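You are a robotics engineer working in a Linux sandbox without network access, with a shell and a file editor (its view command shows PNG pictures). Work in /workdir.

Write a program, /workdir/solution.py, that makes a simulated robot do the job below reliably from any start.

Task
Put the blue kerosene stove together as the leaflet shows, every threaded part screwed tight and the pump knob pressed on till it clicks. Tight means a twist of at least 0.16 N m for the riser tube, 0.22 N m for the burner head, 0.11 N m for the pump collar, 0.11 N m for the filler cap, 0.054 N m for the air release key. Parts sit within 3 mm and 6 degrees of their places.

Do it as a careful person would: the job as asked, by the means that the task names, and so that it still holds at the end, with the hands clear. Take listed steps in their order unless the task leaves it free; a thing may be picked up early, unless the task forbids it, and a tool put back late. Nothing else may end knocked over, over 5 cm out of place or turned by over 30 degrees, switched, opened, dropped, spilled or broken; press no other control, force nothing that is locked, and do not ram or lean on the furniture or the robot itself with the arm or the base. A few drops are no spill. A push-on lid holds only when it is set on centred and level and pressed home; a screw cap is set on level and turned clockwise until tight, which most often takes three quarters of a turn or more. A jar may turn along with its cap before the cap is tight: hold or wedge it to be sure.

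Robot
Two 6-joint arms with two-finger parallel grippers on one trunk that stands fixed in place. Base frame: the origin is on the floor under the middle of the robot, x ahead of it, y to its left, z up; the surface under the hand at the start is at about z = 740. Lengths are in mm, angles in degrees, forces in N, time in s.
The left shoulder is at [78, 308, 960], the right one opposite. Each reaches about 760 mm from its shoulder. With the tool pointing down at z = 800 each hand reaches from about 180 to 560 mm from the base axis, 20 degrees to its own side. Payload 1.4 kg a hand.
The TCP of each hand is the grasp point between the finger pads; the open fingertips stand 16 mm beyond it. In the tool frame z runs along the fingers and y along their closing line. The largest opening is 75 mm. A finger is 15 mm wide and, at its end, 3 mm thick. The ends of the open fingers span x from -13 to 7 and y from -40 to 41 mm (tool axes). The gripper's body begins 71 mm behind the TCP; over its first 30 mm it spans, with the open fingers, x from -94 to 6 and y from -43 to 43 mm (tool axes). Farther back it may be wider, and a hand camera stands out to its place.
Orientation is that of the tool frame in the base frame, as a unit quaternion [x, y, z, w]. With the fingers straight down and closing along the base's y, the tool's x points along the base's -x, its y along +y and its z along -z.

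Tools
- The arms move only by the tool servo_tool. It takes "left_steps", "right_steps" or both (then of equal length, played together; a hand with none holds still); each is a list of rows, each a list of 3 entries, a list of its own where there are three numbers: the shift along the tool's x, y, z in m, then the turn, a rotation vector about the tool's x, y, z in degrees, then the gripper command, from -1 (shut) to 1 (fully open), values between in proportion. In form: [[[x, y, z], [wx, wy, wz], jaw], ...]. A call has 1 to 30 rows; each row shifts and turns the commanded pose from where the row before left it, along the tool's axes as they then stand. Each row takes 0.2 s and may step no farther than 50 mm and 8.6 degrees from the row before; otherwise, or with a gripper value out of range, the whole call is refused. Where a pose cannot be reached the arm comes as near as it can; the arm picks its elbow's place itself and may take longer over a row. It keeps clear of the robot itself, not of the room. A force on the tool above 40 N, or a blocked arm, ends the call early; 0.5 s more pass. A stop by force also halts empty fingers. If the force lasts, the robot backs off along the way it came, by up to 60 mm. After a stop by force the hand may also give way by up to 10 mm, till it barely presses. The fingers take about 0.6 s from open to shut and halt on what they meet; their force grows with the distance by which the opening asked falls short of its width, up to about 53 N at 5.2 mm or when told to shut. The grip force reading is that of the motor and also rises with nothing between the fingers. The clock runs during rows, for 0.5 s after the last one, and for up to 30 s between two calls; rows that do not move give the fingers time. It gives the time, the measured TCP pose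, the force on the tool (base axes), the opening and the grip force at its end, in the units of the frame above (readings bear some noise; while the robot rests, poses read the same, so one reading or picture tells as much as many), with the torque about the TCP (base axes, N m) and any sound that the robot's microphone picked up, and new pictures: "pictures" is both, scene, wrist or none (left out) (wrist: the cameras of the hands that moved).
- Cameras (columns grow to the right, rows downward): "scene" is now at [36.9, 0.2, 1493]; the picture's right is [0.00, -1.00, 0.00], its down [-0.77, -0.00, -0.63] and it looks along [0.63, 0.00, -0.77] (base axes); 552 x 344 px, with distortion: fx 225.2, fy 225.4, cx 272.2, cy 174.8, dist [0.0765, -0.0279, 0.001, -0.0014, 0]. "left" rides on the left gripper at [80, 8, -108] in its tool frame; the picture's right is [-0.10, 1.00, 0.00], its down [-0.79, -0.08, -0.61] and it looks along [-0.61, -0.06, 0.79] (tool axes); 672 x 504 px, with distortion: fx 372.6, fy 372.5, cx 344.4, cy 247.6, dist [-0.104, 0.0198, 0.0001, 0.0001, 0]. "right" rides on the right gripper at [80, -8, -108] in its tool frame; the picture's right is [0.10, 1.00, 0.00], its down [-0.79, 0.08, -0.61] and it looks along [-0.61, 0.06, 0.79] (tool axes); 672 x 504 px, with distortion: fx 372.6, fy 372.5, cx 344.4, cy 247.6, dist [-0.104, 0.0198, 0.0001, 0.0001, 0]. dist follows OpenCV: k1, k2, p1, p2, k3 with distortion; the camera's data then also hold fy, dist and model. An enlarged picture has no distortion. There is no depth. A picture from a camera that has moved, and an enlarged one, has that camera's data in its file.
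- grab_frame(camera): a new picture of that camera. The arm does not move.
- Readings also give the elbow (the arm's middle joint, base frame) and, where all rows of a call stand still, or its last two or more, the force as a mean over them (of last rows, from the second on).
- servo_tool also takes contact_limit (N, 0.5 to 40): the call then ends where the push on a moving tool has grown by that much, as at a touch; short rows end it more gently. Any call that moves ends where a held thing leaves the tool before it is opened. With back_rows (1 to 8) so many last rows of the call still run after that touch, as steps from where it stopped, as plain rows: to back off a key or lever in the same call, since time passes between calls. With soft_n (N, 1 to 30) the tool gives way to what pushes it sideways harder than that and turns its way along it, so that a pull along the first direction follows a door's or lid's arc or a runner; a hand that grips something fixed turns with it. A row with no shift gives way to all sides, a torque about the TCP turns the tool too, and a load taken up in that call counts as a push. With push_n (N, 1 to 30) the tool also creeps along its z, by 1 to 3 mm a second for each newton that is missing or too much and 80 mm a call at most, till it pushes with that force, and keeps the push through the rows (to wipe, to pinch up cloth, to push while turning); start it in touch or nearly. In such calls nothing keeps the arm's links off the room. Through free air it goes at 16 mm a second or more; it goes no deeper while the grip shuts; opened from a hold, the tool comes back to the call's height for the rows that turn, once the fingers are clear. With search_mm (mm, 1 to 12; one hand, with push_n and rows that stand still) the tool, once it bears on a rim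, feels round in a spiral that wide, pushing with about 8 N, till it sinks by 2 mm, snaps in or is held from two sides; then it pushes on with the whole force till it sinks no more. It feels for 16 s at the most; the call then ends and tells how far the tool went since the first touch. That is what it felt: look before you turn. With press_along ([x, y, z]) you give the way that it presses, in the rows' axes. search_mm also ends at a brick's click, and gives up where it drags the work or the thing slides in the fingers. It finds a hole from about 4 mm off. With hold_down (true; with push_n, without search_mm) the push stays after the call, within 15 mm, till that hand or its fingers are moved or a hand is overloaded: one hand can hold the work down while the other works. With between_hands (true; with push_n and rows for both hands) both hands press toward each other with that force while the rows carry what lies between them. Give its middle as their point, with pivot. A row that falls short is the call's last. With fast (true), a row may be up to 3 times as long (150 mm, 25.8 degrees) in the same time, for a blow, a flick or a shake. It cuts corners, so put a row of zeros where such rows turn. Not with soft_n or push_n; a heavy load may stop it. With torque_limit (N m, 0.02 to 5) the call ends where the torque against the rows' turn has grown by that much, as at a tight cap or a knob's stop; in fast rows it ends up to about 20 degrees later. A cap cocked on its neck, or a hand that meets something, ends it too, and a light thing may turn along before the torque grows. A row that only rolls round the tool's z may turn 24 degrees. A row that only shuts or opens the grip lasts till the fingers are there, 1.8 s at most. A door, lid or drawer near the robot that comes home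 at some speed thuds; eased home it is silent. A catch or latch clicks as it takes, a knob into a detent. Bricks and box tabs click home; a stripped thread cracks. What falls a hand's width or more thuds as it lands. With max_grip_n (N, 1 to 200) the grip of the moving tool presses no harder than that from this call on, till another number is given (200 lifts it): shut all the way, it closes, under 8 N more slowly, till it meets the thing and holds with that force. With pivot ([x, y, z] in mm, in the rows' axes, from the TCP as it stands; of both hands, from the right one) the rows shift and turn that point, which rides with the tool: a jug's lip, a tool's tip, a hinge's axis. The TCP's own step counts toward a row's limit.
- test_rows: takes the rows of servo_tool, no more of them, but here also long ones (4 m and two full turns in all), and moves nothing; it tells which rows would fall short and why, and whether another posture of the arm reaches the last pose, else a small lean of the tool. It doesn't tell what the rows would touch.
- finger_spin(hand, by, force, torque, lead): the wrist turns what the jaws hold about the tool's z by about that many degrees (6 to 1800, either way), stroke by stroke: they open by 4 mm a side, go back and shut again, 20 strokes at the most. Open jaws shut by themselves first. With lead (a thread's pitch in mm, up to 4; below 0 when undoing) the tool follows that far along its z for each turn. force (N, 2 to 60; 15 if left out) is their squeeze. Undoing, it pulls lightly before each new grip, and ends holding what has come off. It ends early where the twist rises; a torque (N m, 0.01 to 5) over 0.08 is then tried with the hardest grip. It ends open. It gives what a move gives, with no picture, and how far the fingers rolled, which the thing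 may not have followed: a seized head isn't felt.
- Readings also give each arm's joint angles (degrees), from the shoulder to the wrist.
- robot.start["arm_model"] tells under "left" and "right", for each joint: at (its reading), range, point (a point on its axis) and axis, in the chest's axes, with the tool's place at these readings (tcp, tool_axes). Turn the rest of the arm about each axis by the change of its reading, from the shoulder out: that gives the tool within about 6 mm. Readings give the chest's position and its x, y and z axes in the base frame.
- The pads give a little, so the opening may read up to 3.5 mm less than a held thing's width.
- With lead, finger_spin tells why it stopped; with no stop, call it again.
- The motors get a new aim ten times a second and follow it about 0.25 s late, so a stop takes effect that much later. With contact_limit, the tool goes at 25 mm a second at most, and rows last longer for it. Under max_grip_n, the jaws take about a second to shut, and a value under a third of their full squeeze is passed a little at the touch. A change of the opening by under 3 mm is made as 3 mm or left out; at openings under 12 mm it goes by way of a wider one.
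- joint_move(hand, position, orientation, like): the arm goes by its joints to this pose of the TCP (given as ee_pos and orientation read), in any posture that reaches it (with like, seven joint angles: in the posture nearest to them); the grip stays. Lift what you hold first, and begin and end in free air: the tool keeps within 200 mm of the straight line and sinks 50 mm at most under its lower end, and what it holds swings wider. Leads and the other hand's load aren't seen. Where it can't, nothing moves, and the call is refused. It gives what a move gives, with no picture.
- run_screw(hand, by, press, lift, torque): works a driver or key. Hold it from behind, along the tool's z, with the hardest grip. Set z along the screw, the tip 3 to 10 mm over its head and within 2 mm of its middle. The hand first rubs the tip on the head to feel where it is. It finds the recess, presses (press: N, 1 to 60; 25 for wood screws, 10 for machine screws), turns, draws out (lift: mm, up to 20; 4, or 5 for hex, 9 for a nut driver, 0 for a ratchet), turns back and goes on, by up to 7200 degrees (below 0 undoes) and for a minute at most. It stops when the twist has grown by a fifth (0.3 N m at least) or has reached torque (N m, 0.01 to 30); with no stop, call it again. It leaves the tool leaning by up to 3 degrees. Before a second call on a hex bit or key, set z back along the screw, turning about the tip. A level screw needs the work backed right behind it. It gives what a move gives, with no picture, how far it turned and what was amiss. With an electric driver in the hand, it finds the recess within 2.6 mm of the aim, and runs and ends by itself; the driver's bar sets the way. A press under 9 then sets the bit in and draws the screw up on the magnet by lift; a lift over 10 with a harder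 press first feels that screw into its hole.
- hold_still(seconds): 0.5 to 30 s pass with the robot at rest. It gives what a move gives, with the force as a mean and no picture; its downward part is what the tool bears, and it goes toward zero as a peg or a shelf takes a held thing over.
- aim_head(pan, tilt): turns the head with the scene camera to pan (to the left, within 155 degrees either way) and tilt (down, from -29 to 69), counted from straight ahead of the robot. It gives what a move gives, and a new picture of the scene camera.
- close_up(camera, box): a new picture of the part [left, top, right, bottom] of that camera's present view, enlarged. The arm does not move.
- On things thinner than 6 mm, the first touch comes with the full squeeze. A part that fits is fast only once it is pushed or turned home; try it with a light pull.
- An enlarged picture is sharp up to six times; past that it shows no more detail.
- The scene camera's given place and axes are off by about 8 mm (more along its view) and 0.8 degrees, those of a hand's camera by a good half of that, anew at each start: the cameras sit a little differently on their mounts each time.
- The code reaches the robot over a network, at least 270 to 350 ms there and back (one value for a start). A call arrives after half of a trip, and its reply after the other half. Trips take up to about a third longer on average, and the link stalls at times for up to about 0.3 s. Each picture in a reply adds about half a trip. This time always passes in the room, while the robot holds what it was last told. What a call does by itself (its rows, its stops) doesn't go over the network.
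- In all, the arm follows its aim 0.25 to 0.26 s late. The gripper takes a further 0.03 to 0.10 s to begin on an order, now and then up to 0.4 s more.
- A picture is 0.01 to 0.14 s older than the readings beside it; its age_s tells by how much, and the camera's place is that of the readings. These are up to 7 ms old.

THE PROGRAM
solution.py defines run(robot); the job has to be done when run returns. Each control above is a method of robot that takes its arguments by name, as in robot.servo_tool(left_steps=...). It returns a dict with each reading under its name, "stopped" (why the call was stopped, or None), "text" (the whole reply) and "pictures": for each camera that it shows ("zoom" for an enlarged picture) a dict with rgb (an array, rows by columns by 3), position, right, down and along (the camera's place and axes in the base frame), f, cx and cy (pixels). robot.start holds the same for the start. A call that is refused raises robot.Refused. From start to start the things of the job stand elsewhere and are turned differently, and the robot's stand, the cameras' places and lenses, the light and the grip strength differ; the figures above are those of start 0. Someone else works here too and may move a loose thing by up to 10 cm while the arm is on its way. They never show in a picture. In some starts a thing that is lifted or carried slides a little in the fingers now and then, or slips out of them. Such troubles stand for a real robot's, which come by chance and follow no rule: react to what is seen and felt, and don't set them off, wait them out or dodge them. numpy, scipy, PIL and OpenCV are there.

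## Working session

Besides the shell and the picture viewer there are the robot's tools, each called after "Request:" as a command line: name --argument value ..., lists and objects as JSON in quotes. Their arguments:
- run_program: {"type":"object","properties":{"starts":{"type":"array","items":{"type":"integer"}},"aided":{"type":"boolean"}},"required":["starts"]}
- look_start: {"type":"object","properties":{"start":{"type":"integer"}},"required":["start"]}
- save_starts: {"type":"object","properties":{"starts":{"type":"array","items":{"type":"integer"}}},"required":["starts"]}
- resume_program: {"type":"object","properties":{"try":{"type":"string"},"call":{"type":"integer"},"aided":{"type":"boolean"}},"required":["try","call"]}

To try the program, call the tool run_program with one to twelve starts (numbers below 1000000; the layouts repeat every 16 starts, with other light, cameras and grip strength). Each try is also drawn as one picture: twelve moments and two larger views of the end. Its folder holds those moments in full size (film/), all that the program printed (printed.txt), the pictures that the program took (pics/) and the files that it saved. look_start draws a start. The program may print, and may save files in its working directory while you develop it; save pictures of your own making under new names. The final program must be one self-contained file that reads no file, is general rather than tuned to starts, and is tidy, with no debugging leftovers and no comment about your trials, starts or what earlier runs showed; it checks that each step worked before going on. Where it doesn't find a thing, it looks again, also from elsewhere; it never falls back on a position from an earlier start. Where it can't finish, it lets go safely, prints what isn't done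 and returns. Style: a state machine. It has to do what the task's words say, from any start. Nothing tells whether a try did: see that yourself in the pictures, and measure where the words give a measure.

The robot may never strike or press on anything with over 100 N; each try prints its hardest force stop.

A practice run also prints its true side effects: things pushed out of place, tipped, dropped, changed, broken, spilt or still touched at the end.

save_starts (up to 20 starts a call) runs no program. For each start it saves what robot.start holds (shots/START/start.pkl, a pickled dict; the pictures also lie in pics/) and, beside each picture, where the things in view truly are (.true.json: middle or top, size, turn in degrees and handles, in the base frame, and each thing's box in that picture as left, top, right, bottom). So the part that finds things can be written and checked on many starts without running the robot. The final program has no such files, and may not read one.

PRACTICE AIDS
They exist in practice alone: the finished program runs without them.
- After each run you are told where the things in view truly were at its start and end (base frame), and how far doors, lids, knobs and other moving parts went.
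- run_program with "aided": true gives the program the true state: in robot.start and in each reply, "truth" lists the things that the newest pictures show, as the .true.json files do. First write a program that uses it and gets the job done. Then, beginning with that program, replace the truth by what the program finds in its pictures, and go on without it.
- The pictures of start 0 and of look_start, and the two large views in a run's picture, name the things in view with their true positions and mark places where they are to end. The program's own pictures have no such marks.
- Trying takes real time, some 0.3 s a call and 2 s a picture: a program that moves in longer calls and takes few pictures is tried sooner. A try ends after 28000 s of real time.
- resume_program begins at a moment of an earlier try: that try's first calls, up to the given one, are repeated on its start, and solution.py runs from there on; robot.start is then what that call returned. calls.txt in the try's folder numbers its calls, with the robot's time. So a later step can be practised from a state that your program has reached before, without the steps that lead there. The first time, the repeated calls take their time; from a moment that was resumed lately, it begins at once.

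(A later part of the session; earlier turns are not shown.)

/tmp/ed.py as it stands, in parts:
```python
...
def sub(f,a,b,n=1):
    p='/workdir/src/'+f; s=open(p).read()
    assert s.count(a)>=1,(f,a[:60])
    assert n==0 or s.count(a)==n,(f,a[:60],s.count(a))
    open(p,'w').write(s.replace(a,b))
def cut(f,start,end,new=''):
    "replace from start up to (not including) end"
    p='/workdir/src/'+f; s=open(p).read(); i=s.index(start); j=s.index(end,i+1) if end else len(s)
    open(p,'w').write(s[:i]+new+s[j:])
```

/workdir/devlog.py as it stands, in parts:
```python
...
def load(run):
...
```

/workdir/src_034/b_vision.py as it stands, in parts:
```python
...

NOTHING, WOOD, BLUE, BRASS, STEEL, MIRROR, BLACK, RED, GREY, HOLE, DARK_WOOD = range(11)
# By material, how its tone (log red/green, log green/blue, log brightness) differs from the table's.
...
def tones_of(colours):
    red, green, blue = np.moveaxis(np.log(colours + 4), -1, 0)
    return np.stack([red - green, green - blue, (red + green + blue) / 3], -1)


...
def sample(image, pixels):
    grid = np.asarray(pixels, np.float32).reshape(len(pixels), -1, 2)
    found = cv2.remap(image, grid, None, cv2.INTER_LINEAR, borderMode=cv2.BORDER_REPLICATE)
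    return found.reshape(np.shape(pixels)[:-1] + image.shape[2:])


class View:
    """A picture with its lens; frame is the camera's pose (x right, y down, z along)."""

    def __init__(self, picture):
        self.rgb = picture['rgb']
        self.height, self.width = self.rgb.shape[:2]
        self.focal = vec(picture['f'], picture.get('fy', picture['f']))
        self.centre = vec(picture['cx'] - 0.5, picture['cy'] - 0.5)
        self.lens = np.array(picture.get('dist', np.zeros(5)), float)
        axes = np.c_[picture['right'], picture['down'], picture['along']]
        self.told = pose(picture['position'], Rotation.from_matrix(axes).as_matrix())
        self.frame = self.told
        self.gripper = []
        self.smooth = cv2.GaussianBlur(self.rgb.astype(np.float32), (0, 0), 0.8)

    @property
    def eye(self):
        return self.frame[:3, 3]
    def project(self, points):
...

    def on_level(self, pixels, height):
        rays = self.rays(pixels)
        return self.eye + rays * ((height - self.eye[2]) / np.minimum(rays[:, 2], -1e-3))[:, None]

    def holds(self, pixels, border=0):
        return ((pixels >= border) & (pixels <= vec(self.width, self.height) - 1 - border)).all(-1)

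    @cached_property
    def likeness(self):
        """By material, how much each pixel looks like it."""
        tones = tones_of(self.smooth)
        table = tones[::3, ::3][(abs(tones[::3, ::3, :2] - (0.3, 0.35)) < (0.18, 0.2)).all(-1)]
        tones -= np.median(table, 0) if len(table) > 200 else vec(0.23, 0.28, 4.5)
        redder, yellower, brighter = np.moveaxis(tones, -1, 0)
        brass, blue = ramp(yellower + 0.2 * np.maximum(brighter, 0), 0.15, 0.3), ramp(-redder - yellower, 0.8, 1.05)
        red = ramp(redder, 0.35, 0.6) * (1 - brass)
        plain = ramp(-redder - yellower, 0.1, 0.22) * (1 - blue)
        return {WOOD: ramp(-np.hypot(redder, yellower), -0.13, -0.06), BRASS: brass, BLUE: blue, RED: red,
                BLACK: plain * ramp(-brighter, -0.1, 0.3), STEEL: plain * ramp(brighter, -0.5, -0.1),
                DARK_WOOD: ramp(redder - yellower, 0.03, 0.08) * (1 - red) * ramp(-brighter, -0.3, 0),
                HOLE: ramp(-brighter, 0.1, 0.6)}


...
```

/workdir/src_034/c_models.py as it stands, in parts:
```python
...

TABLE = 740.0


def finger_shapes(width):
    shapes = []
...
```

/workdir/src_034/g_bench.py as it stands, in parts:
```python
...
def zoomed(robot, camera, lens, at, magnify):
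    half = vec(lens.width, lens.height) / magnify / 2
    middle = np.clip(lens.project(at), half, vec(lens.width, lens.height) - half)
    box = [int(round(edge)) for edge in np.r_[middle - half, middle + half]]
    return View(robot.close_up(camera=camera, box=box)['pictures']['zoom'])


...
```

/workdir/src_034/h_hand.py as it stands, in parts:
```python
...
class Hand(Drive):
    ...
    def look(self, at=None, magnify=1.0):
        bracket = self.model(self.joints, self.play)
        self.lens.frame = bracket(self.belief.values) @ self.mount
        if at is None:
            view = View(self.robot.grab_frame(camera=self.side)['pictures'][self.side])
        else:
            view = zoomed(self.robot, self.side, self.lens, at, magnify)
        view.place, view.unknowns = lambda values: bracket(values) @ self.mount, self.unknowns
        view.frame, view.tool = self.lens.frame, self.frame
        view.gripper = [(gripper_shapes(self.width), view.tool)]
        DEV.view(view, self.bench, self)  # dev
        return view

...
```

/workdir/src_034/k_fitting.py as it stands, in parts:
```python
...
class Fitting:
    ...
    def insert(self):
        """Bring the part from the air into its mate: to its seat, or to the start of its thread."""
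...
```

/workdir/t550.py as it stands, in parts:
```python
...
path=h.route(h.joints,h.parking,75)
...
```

```bash
cd /workdir; cat > fixA.py <<'EOF'
from ed import *
sub('c_models.py', "TABLE = 740.0\n\n\n", "")
sub('b_vision.py', "NOTHING, WOOD, BLUE,", "TABLE = 740.0\nTABLE_POINTS = np.array([(x, y, TABLE) for x in range(240, 760, 10) for y in range(-460, 461, 10)])\nNOTHING, WOOD, BLUE,")
sub('b_vision.py', '''    """A picture with its lens; frame is the camera's pose (x right, y down, z along)."""

    def __init__(self, picture):''', '''    """A picture with its lens; frame is the camera's pose (x right, y down, z along).

    Each camera has a colour cast of its own, so it is told by the tone that the table has in it.
    """

    def __init__(self, picture, table_tone=None):''')
sub('b_vision.py', '''(0, 0), 0.8)

''', '''(0, 0), 0.8)
        self.table_tone = self.find_table_tone() if table_tone is None else table_tone

''')
cut('b_vision.py', '    @cached_property\n    def likeness', "        redder, yellower, brighter =", '''    def find_table_tone(self):
        """The table is warmer in tone than most of what stands on it or hides it."""
        pixels = self.project(TABLE_POINTS)
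        tones = tones_of(sample(self.smooth, pixels[self.holds(pixels)]))
        warmth = tones[:, :2].sum(1)
        return np.median(tones[abs(warmth - np.percentile(warmth, 75)) < 0.2], 0)

    @cached_property
    def likeness(self):
        """By material, how much each pixel looks like it."""
        tones = tones_of(self.smooth) - self.table_tone
        table = tones[::3, ::3][(abs(tones[::3, ::3, :2] - (0.07, 0.06)) < (0.18, 0.2)).all(-1)]
        tones -= np.median(table, 0) if len(table) > 200 else 0
''')
sub('g_bench.py', "['pictures']['zoom'])", "['pictures']['zoom'], lens.table_tone)")
sub('h_hand.py', "['pictures'][self.side])", "['pictures'][self.side], self.lens.table_tone)")
EOF
python3 fixA.py; sed -n 1,16p src/c_models.py; cat mock.py
```

```text
from b_vision import *


# ---------------------------------------------------------------------------
# Models of the gripper, the stove and its parts
# ---------------------------------------------------------------------------

def finger_shapes(width):
    shapes = []
    for side in (1, -1):
        rings = [rectangle(x, sorted(side * (width / 2 + y) for y in across), z)
                 for z, x, across in ((15.5, (-7, 5.6), (0, 2.8)), (-2.7, (-21.6, 3.4), (0.1, 6.6)),
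                                      (-45, (-58.8, 6.2), (2.5, 20.3)))]
        shapes += [Loft(rings[1], rings[0], GREY), Loft(rings[2], rings[1], GREY)]
    return shapes

"kinematic stand-in for the robot with drawn pictures, to catch slips of the pen before a real run"
import sys,os,pickle,json,glob,runpy,time; sys.path[:0]=['/workdir','/workdir/src']
from l_job import *
class Refused(Exception): pass
COL=np.array([(40,45,55),(110,84,60),(45,75,125),(125,98,42),(130,128,120),(150,150,150),(40,38,36),(170,50,42),(50,50,48),(12,12,12),(70,50,40)],np.float32)
SLIPS=eval(os.environ.get('SLIPS','[]'))
class Mock:
    Refused=Refused
    def __init__(s,n):
        s.start=pickle.load(open(f'/workdir/shots/{n%16}/start.pkl','rb')); s.t=0; s.pics=0; tr={}
        for f in glob.glob(f'/workdir/shots/{n%16}/pics/*.true.json'): tr.update({t['name']:t for t in json.load(open(f))['things']})
        t=tr['stove tank']; s.tank=Thing(TANK,standing([*(vec(*t['centre'])-68.3*toward(t['yaw']))[:2],t['yaw']]))
        t=tr['stove leg rack']; rk=flat_pose(vec(*t['centre'][:2],740)-12.4*toward(t['yaw']+90),t['yaw'])
        s.things=[s.tank,Thing(RACK,rk),Thing(PLUNGER,rk@RACK_PLUNGER)]+[Thing(LEG,rk@l) for l in RACK_LEGS]
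        for k in LOOSE_KINDS:
            t=tr.get(k.name,dict(centre=(450,-420),yaw=0)); s.things.append(Thing(k,flat_pose((*t['centre'][:2],740),t['yaw'])))
        s.r={k:v for k,v in s.start.items() if k!='pictures'}; s.T={h:read_pose(s.start,h) for h in SIDES}
        s.mount={h:inverse(s.T[h])@View(s.start['pictures'][h]).told for h in SIDES}; s.held={h:None for h in SIDES}; s.head=(0,50.7); s.spin=0; s.dropped=None; s.was={h:75 for h in SIDES}
    def step(s,h,jaw):
        T=s.T[h]; w=37.5*(jaw+1)
        if s.held[h] and s.held[h][0] is not s.tank:
            t=s.held[h][0]; key=next((k for k in SLIPS if k[0] in t.kind.name),None)
            if key and t.place[2]>t.z0+key[1]:
                SLIPS.remove(key); s.held[h]=None; print('MOCK slip',key,file=sys.stderr)
                if key[2]=='rack': t.set(t.f0)
                else:
                    way=next(k for k in t.kind.ways if k.angle==key[2]); t.set(standing([*(t.middle[:2]+key[3]),key[4]]),way)
                s.dropped=h
        if s.held[h] and w>s.held[h][2]:
            t=s.held[h][0]; s.held[h]=None; on=False
            for seat in SEATS:
                F=s.tank.frame@seat.local
                if seat.kind is t.kind and norm(F[:3,3]-t.place)<14: t.set(flat_pose(F[:3,3],yaw_of(t.frame))); on=True
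            if t is s.tank: t.set(standing([*t.place[:2],yaw_of(t.frame)]))
            elif not on: t.lay(t.frame)
        if w>1: s.dropped=None
        if not s.held[h] and w<1 and s.dropped!=h:
            P=apply(T,(0,0,8)); c=[(norm(apply(t.frame,f[:3,3])-P)+(0 if abs((t.frame@f)[:3,1]@T[:3,1])>.95 else 50),t,wd) for t in s.things for f,wd in t.kind.holds]
            c+=[(norm(apply(s.tank.frame,p)-P),s.tank,w_) for p,w_ in ((SOCKETS[1][:3,3]-12*UP,17.5),(BARREL-7*UP,23))]
            d,t,wd=min(c,key=lambda x:x[0])
            if d<(30 if t is s.tank else 9) and s.was[h]>1:
                if t is not s.tank: t.f0=t.frame; t.set(t.frame@t.kind.rest,t.kind.upright); t.z0=t.place[2]
                s.held[h]=(t,inverse(T)@t.frame,wd)
            else:
                tip=apply(T,(0,0,15))
                for t in s.things[2:]:
                    if tip[2]<t.place[2]+t.kind.height and norm((tip-t.place)[:2])<t.kind.radius+3: t.set(shifted(t.frame,unit((t.place-tip)*(1,1,0))*(t.kind.radius+3-norm((tip-t.place)[:2]))))
        s.was[h]=w
        if s.held[h]:
            t,g,w=s.held[h]
            if s.grip<5: s.held[h]=(t,inverse(T)@t.frame,w)
            elif t is not s.tank or h=='left': t.set(T@g)
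            w-=1.5
        s.r[h+'_grip_width']=w
    def servo_tool(s,fast=False,**k):
        n=0; s.r.pop('heard',None); s.grip=k.get('max_grip_n',getattr(s,'grip',200)); s.cam=getattr(s,'cam',False)
        for h,sg in SIDES.items():
            if len(k.get(h+'_steps',[]))>30: raise Refused('long')
            for sh,w,j in k.get(h+'_steps',[]):
                m=3 if fast else 1
                if norm(sh)>.05*m or norm(w)>8.6*m or abs(j)>1: raise Refused(str((sh,w,j)))
                s.C=getattr(s,'C',dict(s.T)); s.C[h]=s.C[h]@pose(np.array(sh)*1000,turn(w)); n=len(k[h+'_steps'])
                B=vec(59.9,300*sg-.1,960.1); q=joints_for(B,s.T[h],True); o=joints_for(B,s.C[h],True)-vec(0,0,-.5,.3,0,0)
                if s.held[h] and s.held[h][0] is s.tank: q=o
                else: q=np.clip(q,o-USUAL_FRICTION,o+USUAL_FRICTION)
                t=s.held[h] and s.held[h][0]
                if t and t is not s.tank and j==-1:
                    seat=min((x for x in SEATS if x.kind is t.kind),key=lambda x:norm((s.tank.frame@x.local)[:3,3]-t.place)); F=s.tank.frame@seat.local
                    if norm((F[:3,3]-t.place)[:2])<15:
                        foot=apply(tool_at(B,q),s.held[h][1][:3,3]); floor=F[2,3]+(seat.turns/360 if seat.threaded else 0)
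                        if t.kind is KNOB and foot[2]<floor-20: s.r['heard']='click'
                        if foot[2]<floor: q=joints_for(B,shifted(tool_at(B,q),(floor-foot[2])*UP),True)
                        d=(F[:3,3]-foot)*(1,1,0)
                        if foot[2]<F[2,3]+(37 if t.kind is COLLAR else seat.entry)-1 and norm(d)>2.5: q=joints_for(B,shifted(tool_at(B,q),d-2.5*unit(d)),True)
                        t.spin=getattr(t,'spin',0)+max(q[5]-joints_for(B,s.T[h],True)[5],0)
                        if t.spin>(700 if t.kind is RISER else seat.turns) and seat.threaded: q[5]=min(q[5],max(joints_for(B,s.T[h],True)[5],o[5]-(3.5 if s.grip<100 else 6))); s.cam=t.kind is KEY
                s.T[h]=tool_at(B,q); s.r[h+'_wrist_torque']=list(-s.T[h][:3,2]*(o-q)[5]*.16); s.step(h,j)
                if s.cam and j==-1: s.r[h+'_grip_width']=9
                if j>-1: s.cam=False
            q=joints_for(vec(59.9,300*sg-.1,960.1),s.T[h],True)*[-sg,1,1,1,sg,-sg]+[0,0,0,0,90,0]
            s.r[h+'_joint angles']=list(np.insert(q,2,0)); s.r[h+'_ee_pos']=list(s.T[h][:3,3]); s.r[h+'_orientation']=list(Rotation.from_matrix(s.T[h][:3,:3]).as_quat())
        s.t+=.85+.2*n; assert s.t<4500; s.r['time_s']=round(s.t,1); s.r["left_wrist_force"]=s.r["right_wrist_force"]=[0,0,0]; s.r["stopped"]=None; s.r['text']=''; return dict(s.r)
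    def finger_spin(s,**k): return s.servo_tool()
    def test_rows(s,**k): return {"text":"","pictures":{}}
    def joint_move(s,hand,position,orientation,like=None):
        s.C=getattr(s,'C',dict(s.T)); s.C[hand]=s.T[hand]=pose(position,Rotation.from_quat(orientation).as_matrix()); return s.servo_tool()
    def picture(s,camera,box=None):
        s.t+=.5; s.pics+=1; p=dict(s.start['pictures'][camera])
        F=s.T[camera]@s.mount[camera] if camera in SIDES else pose(p['position'],turn([0,0,s.head[0]])@turn([0,s.head[1],0])@np.array([[0,0,1],[-1,0,0],[0,-1,0]]))
        p.update(position=F[:3,3],right=F[:3,0],down=F[:3,1],along=F[:3,2]); H,W=p['rgb'].shape[:2]
        if box:
            m=W/(box[2]-box[0]); p.update(f=p['f']*m,fy=p['f']*m,cx=(p['cx']-box[0])*m,cy=(p['cy']-box[1])*m,dist=[0]*5)
        v=View(p); rays=v.rays(np.stack(np.meshgrid(np.arange(W),np.arange(H)),-1))
        d,m=cast([(t.kind.shapes,t.frame) for t in s.things]+([(gripper_shapes(s.r[camera+'_grip_width']),s.T[camera])] if camera in SIDES else []),v.eye,rays,TABLE)
        P=(rays*np.minimum(d,3000)[:,None]).reshape(H,W,3); n=unit(np.cross(np.gradient(P,axis=0),np.gradient(P,axis=1)))
        p['rgb']=np.clip(COL[m].reshape(H,W,3)*(0.8+0.3*n@unit(vec(-.3,.4,1)))[...,None],0,255).astype(np.uint8); return p
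    def aim_head(s,pan,tilt): s.head=pan,tilt; return dict(s.r,pictures={'scene':s.picture('scene')})
    def grab_frame(s,camera): return {'pictures':{camera:s.picture(camera)}}
    def close_up(s,camera,box): return {'pictures':{'zoom':s.picture(camera,box)}}
for n in map(int,sys.argv[1:]):
    d=f'/workdir/runs/mock_start{n}'; os.system(f'rm -rf {d}'); os.makedirs(d); os.chdir(d); m=Mock(n); t=time.process_time()
    runpy.run_path('/workdir/solution.py')['run'](m); sys.stdout=sys.__stdout__; print(n,'sim',round(m.t),'pics',m.pics,'cpu',round(time.process_time()-t),'MB',__import__('resource').getrusage(0).ru_maxrss//1000)
```

```bash
cd /workdir; cat devtap.py; cat xp3.py; cat fuzz.py
```

```text
"development taps; every use in src ends with '# dev'"
import os, numpy as np
np.set_printoptions(precision=1,suppress=True,linewidth=200)
def fmt(a):
    if isinstance(a,np.ndarray): return '['+' '.join(fmt(x) for x in a)+']'
    if isinstance(a,(float,np.floating)): return (f'{a:.2f}' if abs(a)<1 else f'{a:.1f}').replace('0.','.',1 if abs(a)<1 else 0)
    if isinstance(a,(list,tuple)): return '('+' '.join(fmt(x) for x in a)+')'
    return str(a)
class Dev:
    robot=None; f=None; start=0
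    def begin(s,robot):
        from devlog import Log
        s.robot=Log(robot); s.robot.say=s.say; s.f=open('dev.txt','w'); s.start=int(os.getcwd().split('start')[-1].split('_')[0]); return s.robot
    def say(s,*a):
        if s.f: s.f.write(f"{s.robot.last.get('time_s',0):.0f}s c{s.robot.calls} p{s.robot._n} "+' '.join(fmt(x) for x in a)+'\n'); s.f.flush()
        else: print(*(fmt(x) for x in a))
    hooks={}
    def hook(s,name,*a):
        if name in s.hooks: s.hooks[name](*a)
    def option(s,name,f,v): return s.hooks[name](f,v) if name in s.hooks else v
    def view(s,v,bench,hand=None):
        if s.robot: s.robot.note('view',frame=v.frame,tool=hand and v.tool,width=hand and hand.width,side=hand and hand.side,things=[(t.kind.name,t.frame) for t in bench.things])
    def truth(s,name,near=None):
        "true (x, y, foot z, top z, yaw, tilt) in the true tank's frame"
        T={}
        for t in s.robot.last.get('truth',()): T.setdefault(t['name'],[]).append(t)
        s.tank=T.get('stove tank',[getattr(s,'tank',None)])[0]
        L=T.get({'leg':'stove leg','tank':'stove tank'}.get(name,name))
        if not L or not s.tank: return '-'
        a=np.radians(s.tank['yaw']); R=np.array([[np.cos(a),np.sin(a)],[-np.sin(a),np.cos(a)]])
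        if name=='tank': return 'T',np.array(s.tank['centre'][:2])-68.3*R[0],s.tank['yaw'],s.tank['tilt']
        L=[('T',R@(np.array(t['centre'][:2])-s.tank['centre'][:2])+[68.3,0],t['foot_top_z'][0]-740,t['foot_top_z'][1]-740,(t['yaw']-s.tank['yaw']+180)%360-180,t['tilt']) for t in L]
        return L if near is None else min(L,key=lambda t:np.linalg.norm(t[1]-near))
DEV=Dev()
import traceback, devlog, os
GROUPS=[SEATS[:5],SEATS[5:9],SEATS[9:11],SEATS[11:]]
def verdict(f,v):
    t=DEV.truth(f.name,f.seat.local[:2,3])
    ok=t!='-' and norm(t[1]-f.seat.local[:2,3])<2.5 and t[2]<f.seat.local[2,3]+f.seat.entry-1.2
    DEV.say(' VERDICT',f.name,bool(v),'truly',bool(ok))
def run(robot):
    devlog.Log.limit=3000 if 'mock' not in os.getcwd() else 4000; robot=DEV.begin(robot); job=Job(robot)
    DEV.hooks.update(verdict=verdict)
    for _ in range(4):
        try:
            try: job.run()
            except Exception: DEV.say(traceback.format_exc())
            job.finish()
        except devlog.Cut: DEV.say('CUT'); break
        except Exception: DEV.say(traceback.format_exc())
        if not job.seats or job.stage not in (job.fetch,job.check): break
        bad=next(g for g in GROUPS if job.seat in g); DEV.say('SKIP',job.seat.kind.name)
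        job.seats=[s for s in job.seats if s not in bad]; job.setbacks=0; job.stage=job.fetch
"python3 fuzz.py FIRST LAST: mixed layouts, a mover and slips on the mock"
import sys; A=sys.argv[1:]; sys.argv=sys.argv[:1]
import shutil,io,contextlib,traceback
exec(open('/workdir/mock.py').read())
JIT=float(os.environ.get("JIT",12))
def clear_of(t,others,gap):
    return all(gap_between(np.c_[t.posts[:,:2],np.full(len(t.posts),TABLE),t.posts[:,3]],o.posts)>gap for o in others if o is not t)
class Fuzz(Mock):
    def __init__(s,n):
        super().__init__(n); R=s.R=np.random.default_rng(n); s.events=[]
        for _ in range(200):
            a,b,c=(Mock(int(k)) for k in R.integers(0,16,3))
            def jit(f,d=12,y=6): return nudged(f,np.r_[R.normal(0,d,2),0,0,0,R.normal(0,y)])
            s.tank.set(jit(a.tank.frame,JIT,JIT/4)); rk=jit(b.things[1].frame,10,4)
            s.things=[s.tank,Thing(RACK,rk),Thing(PLUNGER,rk@RACK_PLUNGER)]+[Thing(LEG,rk@l) for l in RACK_LEGS]
            loose=[Thing(k,jit((b if k in(RING,FILLER_CAP) else c).things[6+i].frame,8,20)) for i,k in enumerate(LOOSE_KINDS)]
            if R.random()<.5:
                i,j=R.choice([i for i,k in enumerate(LOOSE_KINDS) if k not in(RING,FILLER_CAP)],2,replace=False)
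                loose[i].local,loose[j].local=loose[j].local,loose[i].local
            if all(clear_of(t,loose+s.things,12) for t in loose) and clear_of(s.tank,s.things,25): break
        s.things+=loose; s.moves=int(R.integers(0,3)); s.slips=[0,0,.1,.2][R.integers(4)]; s.grips=0; s.seen=set()
    def step(s,h,jaw):
        had=s.held[h]; super().step(h,jaw); R=s.R
        if s.held[h] and not had and s.held[h][0] is not s.tank:
            t=s.held[h][0]
            if t.z0<TABLE+15 and R.random()<s.slips and len(s.events)<5:
                ways=[k.angle for k in t.kind.ways]; SLIPS[:]=[(t.kind.name,R.uniform(8,60),int(R.choice(ways)),R.normal(0,18,2),R.uniform(0,360))]
                if t.kind in(LEG,PLUNGER) and R.random()<.6: SLIPS[0]=(t.kind.name,10,'rack')
                s.events.append(('slip',round(s.t),t.kind.name,SLIPS[0][2]))
        if had and not s.held[h]:
            t=had[0]
            if t is not s.tank and abs(t.place[2]-TABLE)<1:
                for _ in range(30):
                    if clear_of(t,[o for o in s.things if o.place[2]<TABLE+20],-3): break
                    t.set(shifted(t.frame,np.r_[R.normal(0,12,2),0]))
    def grab_frame(s,camera):
        R=s.R
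        if s.moves and camera in SIDES and not s.held[camera] and s.t>45:
            P=apply(s.T[camera],(0,0,60)); t=min(s.things[6:],key=lambda t:norm(t.middle-P))
            if norm(t.middle-P)<35 and abs(t.place[2]-TABLE)<1 and R.random()<(.5 if s.t<80 else .1):
                f=t.frame; s.moves-=1
                for _ in range(50):
                    t.set(nudged(f,np.r_[R.uniform(40,100)*toward(R.uniform(0,360))[:2],0,0,0,R.uniform(-30,30)]))
                    if clear_of(t,s.things,15) and 260<t.place[0]<800 and abs(t.place[1])<540: s.events.append(('moved',round(s.t),t.kind.name,t.place[:2].round().tolist())); break
                else: t.set(f)
        return super().grab_frame(camera)
src=open('/workdir/solution.py').read().replace('for _ in range(4):\n        try:\n            try: job.run()','for _ in range(1):\n        try:\n            try: job.run()')
for n in range(int(A[0]),int(A[-1])+1):
    d=f'/workdir/runs/mock_start{n}'; os.system(f'rm -rf {d}'); os.makedirs(d); os.chdir(d); SLIPS[:]=[]; m=Fuzz(n); t=time.process_time(); open('solution.py','w').write(src)
    out=io.StringIO()
    with contextlib.redirect_stdout(out),contextlib.redirect_stderr(io.StringIO()):
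        try: runpy.run_path('solution.py')['run'](m)
        except BaseException: print('CRASH',traceback.format_exc()[-300:])
    L=out.getvalue().strip().split('\n'); ok=L[-1].startswith('The stove')
    if ok: shutil.rmtree('p'); os.remove('log.pkl')
    print(n,'OK ' if ok else 'BAD',round(m.t),'s cpu',round(time.process_time()-t),m.events,dict(Counter(l[9:] for l in L if l.startswith('Setback'))),'' if ok else L[-1][:60],'TB' if 'Traceback' in open('dev.txt').read() else '',flush=True)
```

```bash
cd /workdir; sed -i 's/v=View(p); rays/v=View(p,0); rays/' mock.py; sed -i 's/so it is told by the tone that the table has in it\./so colours are counted from the tone that the table has in it./' src/b_vision.py
cat > t_tone.py <<'EOF'
import pickle,glob,sys,numpy as np
sys.path.insert(0,'src'); sys.path.insert(0,'.')
from b_vision import *
R=[]
for d in sorted(glob.glob('shots/*'),key=lambda s:int(s.split('/')[1])):
    s=pickle.load(open(d+'/start.pkl','rb')); row=[]
    for c in ('scene','left','right'):
        v=View(s['pictures'][c]); px=v.project(TABLE_POINTS); ok=v.holds(px)
        row+=[ok.sum(),*v.table_tone[:2],sample(v.likeness[WOOD],px[ok]).mean()]
    R.append(row+list(s['left_ee_pos'])+list(s['right_ee_pos']))
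R=np.array(R); np.set_printoptions(precision=2,suppress=True,linewidth=200); print(R.min(0));print(R.max(0));print(R.mean(0))
EOF
python3 t_tone.py; grep -n "find_table_tone\|colour cast" src/b_vision.py; cat t550.py; RUN=034 W=170 ./ins.sh 550 0 2000 'SETBACK|STATE|=====' | tail -40
```

```text
[4781.     -0.02    0.13    0.53 2770.      0.17    0.2     0.43 2503.      0.15    0.2     0.45  270.1   110.8   986.7   221.5  -507.1   989.4 ]
[4836.      0.32    0.37    0.78 4263.      0.3     0.37    0.59 4234.      0.3     0.38    0.71  315.    448.   1023.8   348.5  -133.3  1032.1 ]
[4835.28    0.22    0.29    0.71 2993.54    0.23    0.3     0.51 3078.64    0.22    0.29    0.58  284.46  401.91  993.77  271.02 -370.6   998.41]
36:    Each camera has a colour cast of its own, so colours are counted from the tone that the table has in it.
50:        self.table_tone = self.find_table_tone() if table_tone is None else table_tone
81:    def find_table_tone(self):
from replay import *
np.set_printoptions(precision=1,suppress=True,linewidth=200)
job,m=replay('034_start550',470)
h=job.right
am=job.robot.start['arm_model']['right']; print(am['range'])
print('joints',h.joints,'order',h.order,'sag',h.sag,'fric',h.friction)
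path=h.route(h.joints,h.parking,75)
for p in path[:6]: print(p)
o=h.orders(path)
for p in o[:6]: print('o',p)
```

```bash
cd /workdir; cat ins.sh; grep -n "SETBACK\|=====" runs/034_start550/dev.txt | cut -c1-200 | head -30; awk 'NR>=1' runs/034_start550/dev.txt | grep -n "c46[0-9] \|c47[0-9] \|c48[0-9] " | cut -c1-200 | head -50; cat calls.py
```

```text
#!/bin/bash
# ins.sh start t0 t1 [regex]
awk -v a=$2 -v b=$3 '{t=$1+0; if(t>=a&&t<=b) print}' /workdir/runs/${RUN:-022}_start$1/dev.txt | grep "${4:-landed\|shove\|lower\|stirred\|measured\|SETBACK\|in hand\|shut\|REPLY\|tip \|SITS}" | sed 's/ c[0-9]* / /; s/  */ /g; s/\.0 / /g; s/ \.00/ 0/g; s/-\.00/0/g' | cut -c1-${W:-130}
114:319s c147 p31 ===== riser tube 144MB
166:451s c203 p36 ===== priming cup 144MB
202:501s c231 p41 ===== burner head 145MB
262:648s c295 p46 ===== inner burner cap 145MB
297:694s c321 p51 ===== outer burner cap 145MB
416:910s c436 p56 SETBACK Trouble('the outer burner cap does not go in')
426:924s c445 p58 ===== outer burner cap 145MB
455:967s c470 p63 ===== leg 145MB
660:1092s c633 p68 SETBACK Trouble('the leg does not go in')
861:1197s c785 p72 SETBACK Trouble('the leg does not go in')
1025:1301s c906 p76 SETBACK Refused('row 1 steps farther than a row can; nothing moved')
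1030:1301s c907 p76 SETBACK Refused('row 1 steps farther than a row can; nothing moved')
1035:1301s c908 p76 SETBACK Refused('row 1 steps farther than a row can; nothing moved')
1040:1301s c909 p76 SETBACK Refused('row 1 steps farther than a row can; nothing moved')
1045:1301s c910 p76 SETBACK Refused('row 1 steps farther than a row can; nothing moved')
1050:1301s c911 p76 SETBACK Refused('row 1 steps farther than a row can; nothing moved')
1055:1301s c912 p76 SETBACK Refused('row 1 steps farther than a row can; nothing moved')
1059:1311s c915 p76 ===== filler cap 145MB
1061:1311s c916 p76 SETBACK Refused('row 1 steps farther than a row can; nothing moved')
1115:1311s c916 p76 ===== pump plunger 145MB
1117:1315s c918 p76 SETBACK Refused('row 1 steps farther than a row can; nothing moved')
1120:1315s c919 p76 SETBACK Refused('row 1 steps farther than a row can; nothing moved')
1123:1315s c920 p76 SETBACK Refused('row 1 steps farther than a row can; nothing moved')
1126:1315s c921 p76 SETBACK Refused('row 1 steps farther than a row can; nothing moved')
1129:1315s c922 p76 SETBACK Refused('row 1 steps farther than a row can; nothing moved')
1132:1315s c923 p76 SETBACK Refused('row 1 steps farther than a row can; nothing moved')
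1135:1315s c924 p76 SETBACK Refused('row 1 steps farther than a row can; nothing moved')
1138:1315s c925 p76 SETBACK Refused('row 1 steps farther than a row can; nothing moved')
1141:1315s c926 p76 SETBACK Refused('row 1 steps farther than a row can; nothing moved')
441:952s c460 p61   land .10 .15
442:952s c460 p61  landed [2.4 3.0 6.4] 5.8 40.0 (T [-1.6 4.4] 117.0 150.0 16.0 4)
443:954s c461 p61   shove 1.0 1.2 .09 -.06 (T [-1.6 4.4] 117.0 150.0 16.0 4)
444:956s c462 p61   shove 2.0 7.6 -1.5 -6.1 (T [1.2 -.66] 112.0 142.0 16.0 3)
445:958s c463 p61  settled [-2.4 -1.5 -.18] 3.9 40.1 (T [1.2 -.66] 112.0 142.0 16.0 3)
446:960s c464 p61  upright [-2.9 .55 -.94] .89 40.1 (T [.27 .37] 112.0 141.0 16.0 1)
447:960s c464 p61  VERDICT outer burner cap True truly True
448:961s c465 p61  lower 0 1.5 [-.23 1.4 .19] .53 40.1 (T [-.73 .41] 112.0 141.0 16.0 2)
449:961s c465 p61 STATE release
450:967s c468 p61 STATE check
451:967s c470 p63 sight tank 5 [-.41 .44 1.8 -.42 .22 -.43] .90 772
452:967s c470 p63 SITS outer burner cap 2 [-.33 -.30 .91 2.1 2.8 -.15] 1.0 180 (T [-.73 .41] 112.0 140.0 16.0 0)
453:967s c470 p63 STATE tick_off
454:967s c470 p63 STATE fetch
455:967s c470 p63 ===== leg 145MB
456:969s c471 p63 REPLY servo_tool {'right hand out of reach, approached as far as the arm can': 'row 1 (row 1: joint 4 at its end (1 is at the shoulder); short by 45.0 mm and 9.0 degrees)'}
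457:974s c474 p64 sight rack 9.0 [-6.6 3.6 .84 -.46 .81 -1.7] .94 288
458:974s c474 p64 before left leg 0 56.7 [-6.6 3.5 .00 .00 .00 -1.8]
459:982s c479 p64 place_at ([-.03 -3.2 -.77] [1.5 -1.8 2.1] [-2.7 .55 -1.8] [.70 .24 .50])
460:983s c480 p64 shut 36.4 [.85 .17 .42] (T [-220.6 36.1] 10.0 164.0 -75.0 1)
461:985s c481 p64 STATE insert
462:985s c481 p64 tip 10 0 [-.97 .23 .00] [-60.8 20.5 90.9 60.5 10.1 -5.0] (0 0)
463:985s c481 p64 tight route -5
464:987s c482 p64 REPLY servo_tool {'left hand out of reach, approached as far as the arm can': 'row 6 (row 6: the arm would meet the other arm; short by 33.0 mm and 3.0 degrees)'}
465:987s c483 p64 anchor refused it found no way there; nothing moved
466:987s c485 p66 in hand [-3.6 -1.1 .39 .38 -.91 .34] .97 .70 370
467:987s c485 p66 sight tank 5 [-.99 1.1 -1.4 .17 -.44 -.97] .73 626
468:987s c485 p66 measured [125.4 201.8 195.6] 18.4 36.4 (T [-176.0 53.6] 205.0 362.0 -69.0 18)
469:987s c485 p66 try 0
470:990s c486 p66 REPLY servo_tool {'left hand out of reach, approached as far as the arm can': 'row 1 (row 1: the arm would meet the other arm; short by 9.0 mm and 2.0 degrees)'}
471:990s c487 p66 anchor refused it found no way there; nothing moved
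472:991s c488 p66 REPLY servo_tool {'left hand out of reach, approached as far as the arm can': 'row 1 (row 1: the arm would meet the other arm; short by 18.0 mm and 6.0 degrees)'}
473:991s c489 p66 anchor refused it found no way there; nothing moved
474:991s c489 p66   wrist [-4.5 -46.6] 162.7
import sys; sys.path[:0]=['/workdir','/workdir/src','/tmp']
from dv2 import *
from devtap import fmt
run,t0,t1=sys.argv[1],float(sys.argv[2]),float(sys.argv[3]); side=sys.argv[4] if len(sys.argv)>4 else 'right'
for n,k,r in loadd(run):
    if 'time_s' in r and t0<=r['time_s']<=t1 and side+'_ee_pos' in r:
        sg=SIDES[side]; a=np.array(r[side+'_joint angles'])[[0,1,3,4,5,6]]-vec(0,0,0,0,90,0); a*=vec(-sg,1,1,1,sg,-sg)
        rows=k.get(side+'_steps',[])
        print(r['time_s'],n[:6],len(rows),'J',fmt(a.round()).replace('.0',''),'P',fmt(np.array(r[side+'_ee_pos'])),'F',fmt(np.array(r[side+'_wrist_force']).round()).replace('.0',''),'w',r[side+'_grip_width'],(r.get('stopped') or '')[:90],r.get('heard') or '', 'step',round(sum(norm(x[0]) for x in rows)*1000),round(sum(norm(x[1]) for x in rows)))
```

```bash
cd /workdir; python3 calls.py 034_start550 958 992 right; python3 t550.py; grep -h "REPLY\|anchor refused" runs/0{29,34}_start*/dev.txt | sed 's/^[0-9]*s c[0-9]* p[0-9]* //; s/[0-9.]\+/N/g' | cut -c1-170 | sort | uniq -c | sort -rn | head -20; grep -c "REPLY\|anchor refused" runs/0{29,34}_start*/dev.txt
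```

```text
958.2 servo_ 7 J [51 47 60 68 3 5] P [331.6 50.3 881.5] F [-5 -8 3] w 40.1   step 71 14
960.1 servo_ 5 J [51 53 51 75 2 5] P [331.5 53.2 880.2] F [2 1 10] w 40.1   step 24 6
961.3 servo_ 2 J [52 54 48 76 1 5] P [331.2 54.9 881.3] F [-6 -9 -1] w 40.1   step 27 2
962.9 servo_ 3 J [52 54 48 77 1 5] P [331.6 54.4 882.0] F [-6 -8 -3] w 55.1   step 11 2
964.9 servo_ 6 J [51 58 40 86 2 5] P [324.7 41.9 891.1] F [-4 -3 0] w 55.1   step 51 9
966.7 servo_ 2 J [51 58 40 86 1 5] P [325.0 42.7 891.4] F [4 5 1] w 75.1   step 0 0
969.2 servo_ 23 J [51 58 40 86 1 5] P [325.0 42.6 891.4] F [3 4 2] w 75.1   step 727 109
970.2 joint_ 0 J [51 58 40 86 2 5] P [324.0 43.1 891.5] F [2 4 1] w 75.1   step 0 0
973.7 servo_ 0 J [51 58 40 86 2 5] P [323.9 43.1 891.5] F [3 2 1] w 75.1   step 0 0
975.9 servo_ 0 J [51 58 40 86 2 5] P [323.9 43.0 891.4] F [3 3 -0] w 75.1   step 0 0
977.7 servo_ 0 J [51 58 40 86 2 5] P [323.8 43.0 891.4] F [2 3 0] w 75.1   step 0 0
978.9 servo_ 0 J [51 58 40 86 2 5] P [323.8 43.0 891.4] F [2 2 1] w 75.1   step 0 0
980.1 servo_ 0 J [51 58 40 86 2 5] P [323.8 43.0 891.4] F [2 3 0] w 75.1   step 0 0
981.5 servo_ 0 J [51 58 40 86 2 5] P [323.7 42.9 891.4] F [2 2 1] w 75.1   step 0 0
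983.0 servo_ 0 J [51 58 40 86 2 5] P [323.7 42.9 891.4] F [2 2 0] w 75.1   step 0 0
985.0 servo_ 0 J [51 58 40 86 2 5] P [323.7 42.9 891.4] F [2 3 1] w 75.1   step 0 0
987.2 servo_ 0 J [51 58 40 86 2 5] P [323.6 42.9 891.3] F [2 2 -0] w 75.1   step 0 0
989.8 servo_ 0 J [51 58 40 86 2 5] P [323.6 42.8 891.3] F [2 2 0] w 75.1   step 0 0
991.1 servo_ 0 J [51 58 40 86 2 5] P [323.6 42.8 891.3] F [1 2 1] w 75.1   step 0 0
Setback: the outer burner cap does not go in
[[-148.0, 173.0], [-88.0, 118.0], [0.0, 0.0], [2.0, 175.0], [-88.0, 88.0], [2.0, 178.0], [-118.0, 118.0]]
joints [51.2 57.6 40.1 86.3  1.5  4.9] order [-42.2  -5.2 106.9  66.1   0.5  -2.2] sag [ 0.1 -0.3 -0.6 -0.1  0.6  0.2] fric [0.5 1.5 1.6 1.4 0.5 0.6]
[51.2 51.1 43.9 83.8  1.5  4.9]
[51.2 44.5 47.6 81.3  1.5  4.9]
[51.2 37.9 51.3 78.9  1.5  4.9]
[45.  35.1 54.9 78.1  1.4  4.5]
[38.8 32.4 58.5 77.4  1.3  4. ]
[32.6 29.6 62.1 76.7  1.2  3.6]
o [50.8 49.3 44.9 81.4  1.6  4.5]
o [50.8 42.7 48.6 78.9  1.6  4.5]
o [50.8 36.1 52.4 76.4  1.6  4.5]
o [44.6 33.4 56.  76.4  1.5  3.9]
o [38.4 30.6 59.6 75.7  1.4  3.4]
o [32.2 27.9 63.2 75.   1.3  3. ]
    199 anchor refused it found no way there; nothing moved
    125 REPLY servo_tool {'left hand out of reach, approached as far as the arm can': 'row N (row N: the arm would meet the other arm; short by N mm and N degrees)'}
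     22 REPLY servo_tool {'heard': 'snap'}
      7 REPLY servo_tool {'stopped': 'stopped in row N (right hand): the held thing left the tool; the commanded pose is now the measured one', 'stopped in row N (right hand)': '
      4 REPLY servo_tool {'right hand out of reach, approached as far as the arm can': "row N (row N: the arm can't take that pose from this posture; short by N mm and N degrees)
      4 REPLY servo_tool {'left hand out of reach, approached as far as the arm can': 'row N (row N: the arm would meet the other arm; short by N mm and N degrees)', 'the right f
      4 REPLY joint_move {'the right forearm leant on something, up to N N': ''}
      3 REPLY servo_tool {'stopped': 'stopped in row N (right hand): the force on the tool passed its limit at N N (the readings are from after the stop); the commanded pose is n
      2 REPLY servo_tool {'the right forearm leant on something, up to N N': ''}
      2 REPLY servo_tool {'stopped': 'stopped in row N (left hand): the held thing left the tool; the commanded pose is now the measured one', 'stopped in row N (left hand)': 'th
      1 REPLY servo_tool {'stopped': 'stopped in row N (right hand): the arm was blocked (forearm on the other arm); the commanded pose is now the measured one', 'the right forea
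      1 REPLY servo_tool {'right hand out of reach, approached as far as the arm can': 'row N (row N: joint N at its end (N is at the shoulder); short by N mm and N degrees)'}
runs/029_start527/dev.txt:1
runs/029_start533/dev.txt:1
runs/029_start539/dev.txt:2
runs/029_start541/dev.txt:1
runs/029_start542/dev.txt:4
runs/029_start543/dev.txt:2
runs/029_start544/dev.txt:1
runs/029_start545/dev.txt:3
runs/029_start546/dev.txt:2
runs/029_start547/dev.txt:2
runs/029_start548/dev.txt:1
runs/029_start549/dev.txt:1
runs/034_start542/dev.txt:3
runs/034_start550/dev.txt:337
runs/034_start551/dev.txt:1
runs/034_start552/dev.txt:0
runs/034_start553/dev.txt:1
runs/034_start554/dev.txt:1
runs/034_start555/dev.txt:1
runs/034_start556/dev.txt:3
runs/034_start557/dev.txt:1
runs/034_start559/dev.txt:3
runs/034_start560/dev.txt:1
runs/034_start561/dev.txt:1
```

```bash
cd /workdir; grep "REPLY\|anchor refused" runs/0{29,34}_start*/dev.txt | grep -v "start550\|snap" | cut -c1-230; grep -B3 -A3 "force on the tool passed" runs/0{29,34}_start*/dev.txt | grep -v start550 | cut -c6-200
```

```text
runs/029_start539/dev.txt:79s c37 p17 REPLY servo_tool {'stopped': 'stopped in row 6 (right hand): the force on the tool passed its limit at 40 N (the readings are from after the stop); the commanded pose is now the measured one',
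runs/029_start542/dev.txt:252s c114 p29 REPLY servo_tool {'stopped': 'stopped in row 5 (left hand): the held thing left the tool; the commanded pose is now the measured one', 'stopped in row 5 (left hand)': 'the held thing left th
runs/029_start542/dev.txt:1622s c774 p120 REPLY servo_tool {'stopped': 'stopped in row 2 (right hand): the force on the tool passed its limit at 40 N (the readings are from after the stop); the commanded pose is now the measured o
runs/029_start542/dev.txt:1628s c778 p120 REPLY servo_tool {'stopped': 'stopped in row 6 (right hand): the held thing left the tool; the commanded pose is now the measured one', 'stopped in row 6 (right hand)': 'the held thing lef
runs/029_start543/dev.txt:708s c326 p59 REPLY servo_tool {'right hand out of reach, approached as far as the arm can': "row 1 (row 1: the arm can't take that pose from this posture; short by 0.0 mm and 6.0 degrees)"}
runs/029_start545/dev.txt:958s c444 p59 REPLY servo_tool {'right hand out of reach, approached as far as the arm can': "row 1 (row 1: the arm can't take that pose from this posture; short by 0.0 mm and 6.0 degrees)"}
runs/029_start545/dev.txt:1452s c696 p107 REPLY servo_tool {'stopped': 'stopped in row 16 (right hand): the held thing left the tool; the commanded pose is now the measured one', 'stopped in row 16 (right hand)': 'the held thing l
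runs/029_start546/dev.txt:948s c443 p80 REPLY servo_tool {'stopped': 'stopped in row 7 (left hand): the held thing left the tool; the commanded pose is now the measured one', 'stopped in row 7 (left hand)': 'the held thing left th
runs/029_start547/dev.txt:665s c282 p50 REPLY servo_tool {'right hand out of reach, approached as far as the arm can': "row 1 (row 1: the arm can't take that pose from this posture; short by 0.0 mm and 5.0 degrees)"}
runs/034_start542/dev.txt:66s c33 p17 REPLY servo_tool {'stopped': 'stopped in row 8 (right hand): the held thing left the tool; the commanded pose is now the measured one', 'stopped in row 8 (right hand)': 'the held thing left th
runs/034_start542/dev.txt:682s c311 p64 REPLY servo_tool {'stopped': 'stopped in row 7 (right hand): the held thing left the tool; the commanded pose is now the measured one', 'stopped in row 7 (right hand)': 'the held thing left 
runs/034_start556/dev.txt:1245s c604 p120 REPLY servo_tool {'stopped': 'stopped in row 16 (right hand): the held thing left the tool; the commanded pose is now the measured one', 'stopped in row 16 (right hand)': 'the held thing l
runs/034_start556/dev.txt:1519s c730 p133 REPLY servo_tool {'stopped': 'stopped in row 2 (right hand): the held thing left the tool; the commanded pose is now the measured one', 'stopped in row 2 (right hand)': 'the held thing lef
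runs/034_start559/dev.txt:104s c49 p19 REPLY servo_tool {'stopped': 'stopped in row 4 (right hand): the held thing left the tool; the commanded pose is now the measured one', 'stopped in row 4 (right hand)': 'the held thing left t
runs/034_start559/dev.txt:939s c426 p74 REPLY servo_tool {'right hand out of reach, approached as far as the arm can': "row 1 (row 1: the arm can't take that pose from this posture; short by 0.0 mm and 5.0 degrees)"}
029_start539/dev.txt-59s c27 p17 before right priming cup 0 3.6 [.58 -5.9 .00 .00 .00 .00]
029_start539/dev.txt-69s c33 p17 place_at ([.51 -2.4 -3.6] [.33 -2.3 -3.3] [.33 -2.1 -3.0] [.29 -2.0 -2.8] [.22 -1.9 -2.7])
029_start539/dev.txt-71s c34 p17 shut 47.1 [-.33 -.95 -2.6] (T [311.1 -218.6] .00 13.0 4.0 0)
029_start539/dev.txt:79s c37 p17 REPLY servo_tool {'stopped': 'stopped in row 6 (right hand): the force on the tool passed its limit at 40 N (the readings are from after the stop); the commanded 
029_start539/dev.txt-80s c38 p17 lowered [-.63 -.11 3.6]
029_start539/dev.txt-84s c40 p17 put priming cup 0 [289.4 -405.1 740.0] (T [540.2 -328.8] .00 13.0 -36.0 0)
029_start539/dev.txt-84s c40 p17 STATE resume

029_start542/dev.txt-1612s c769 p120 adopt ((p knob 0 .89 4))
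029_start542/dev.txt-1612s c769 p120 sight pump knob 6.0 [.43 -.32 -.45 .01 .01 .01] 1.0 50
029_start542/dev.txt-1612s c769 p120 before right pump knob 0 61.3 [3.9 1.8 .00 .00 .00 .00]
029_start542/dev.txt:1622s c774 p120 REPLY servo_tool {'stopped': 'stopped in row 2 (right hand): the force on the tool passed its limit at 40 N (the readings are from after the stop); the comman
029_start542/dev.txt-1624s c776 p120 place_at ([-22.7 1.6 -20.0] [5.6 1.5 -1.1] [-25.0 .35 -26.5] [2.6 -5.3 1.6] [2.8 -3.3 1.9])
029_start542/dev.txt-1625s c777 p120 shut 21.5 [2.5 -3.1 1.8] (T [400.7 208.9] -4.0 29.0 12.0 87)
029_start542/dev.txt-1628s c778 p120 REPLY servo_tool {'stopped': 'stopped in row 6 (right hand): the held thing left the tool; the commanded pose is now the measured one', 'stopped in row 6 (rig
```

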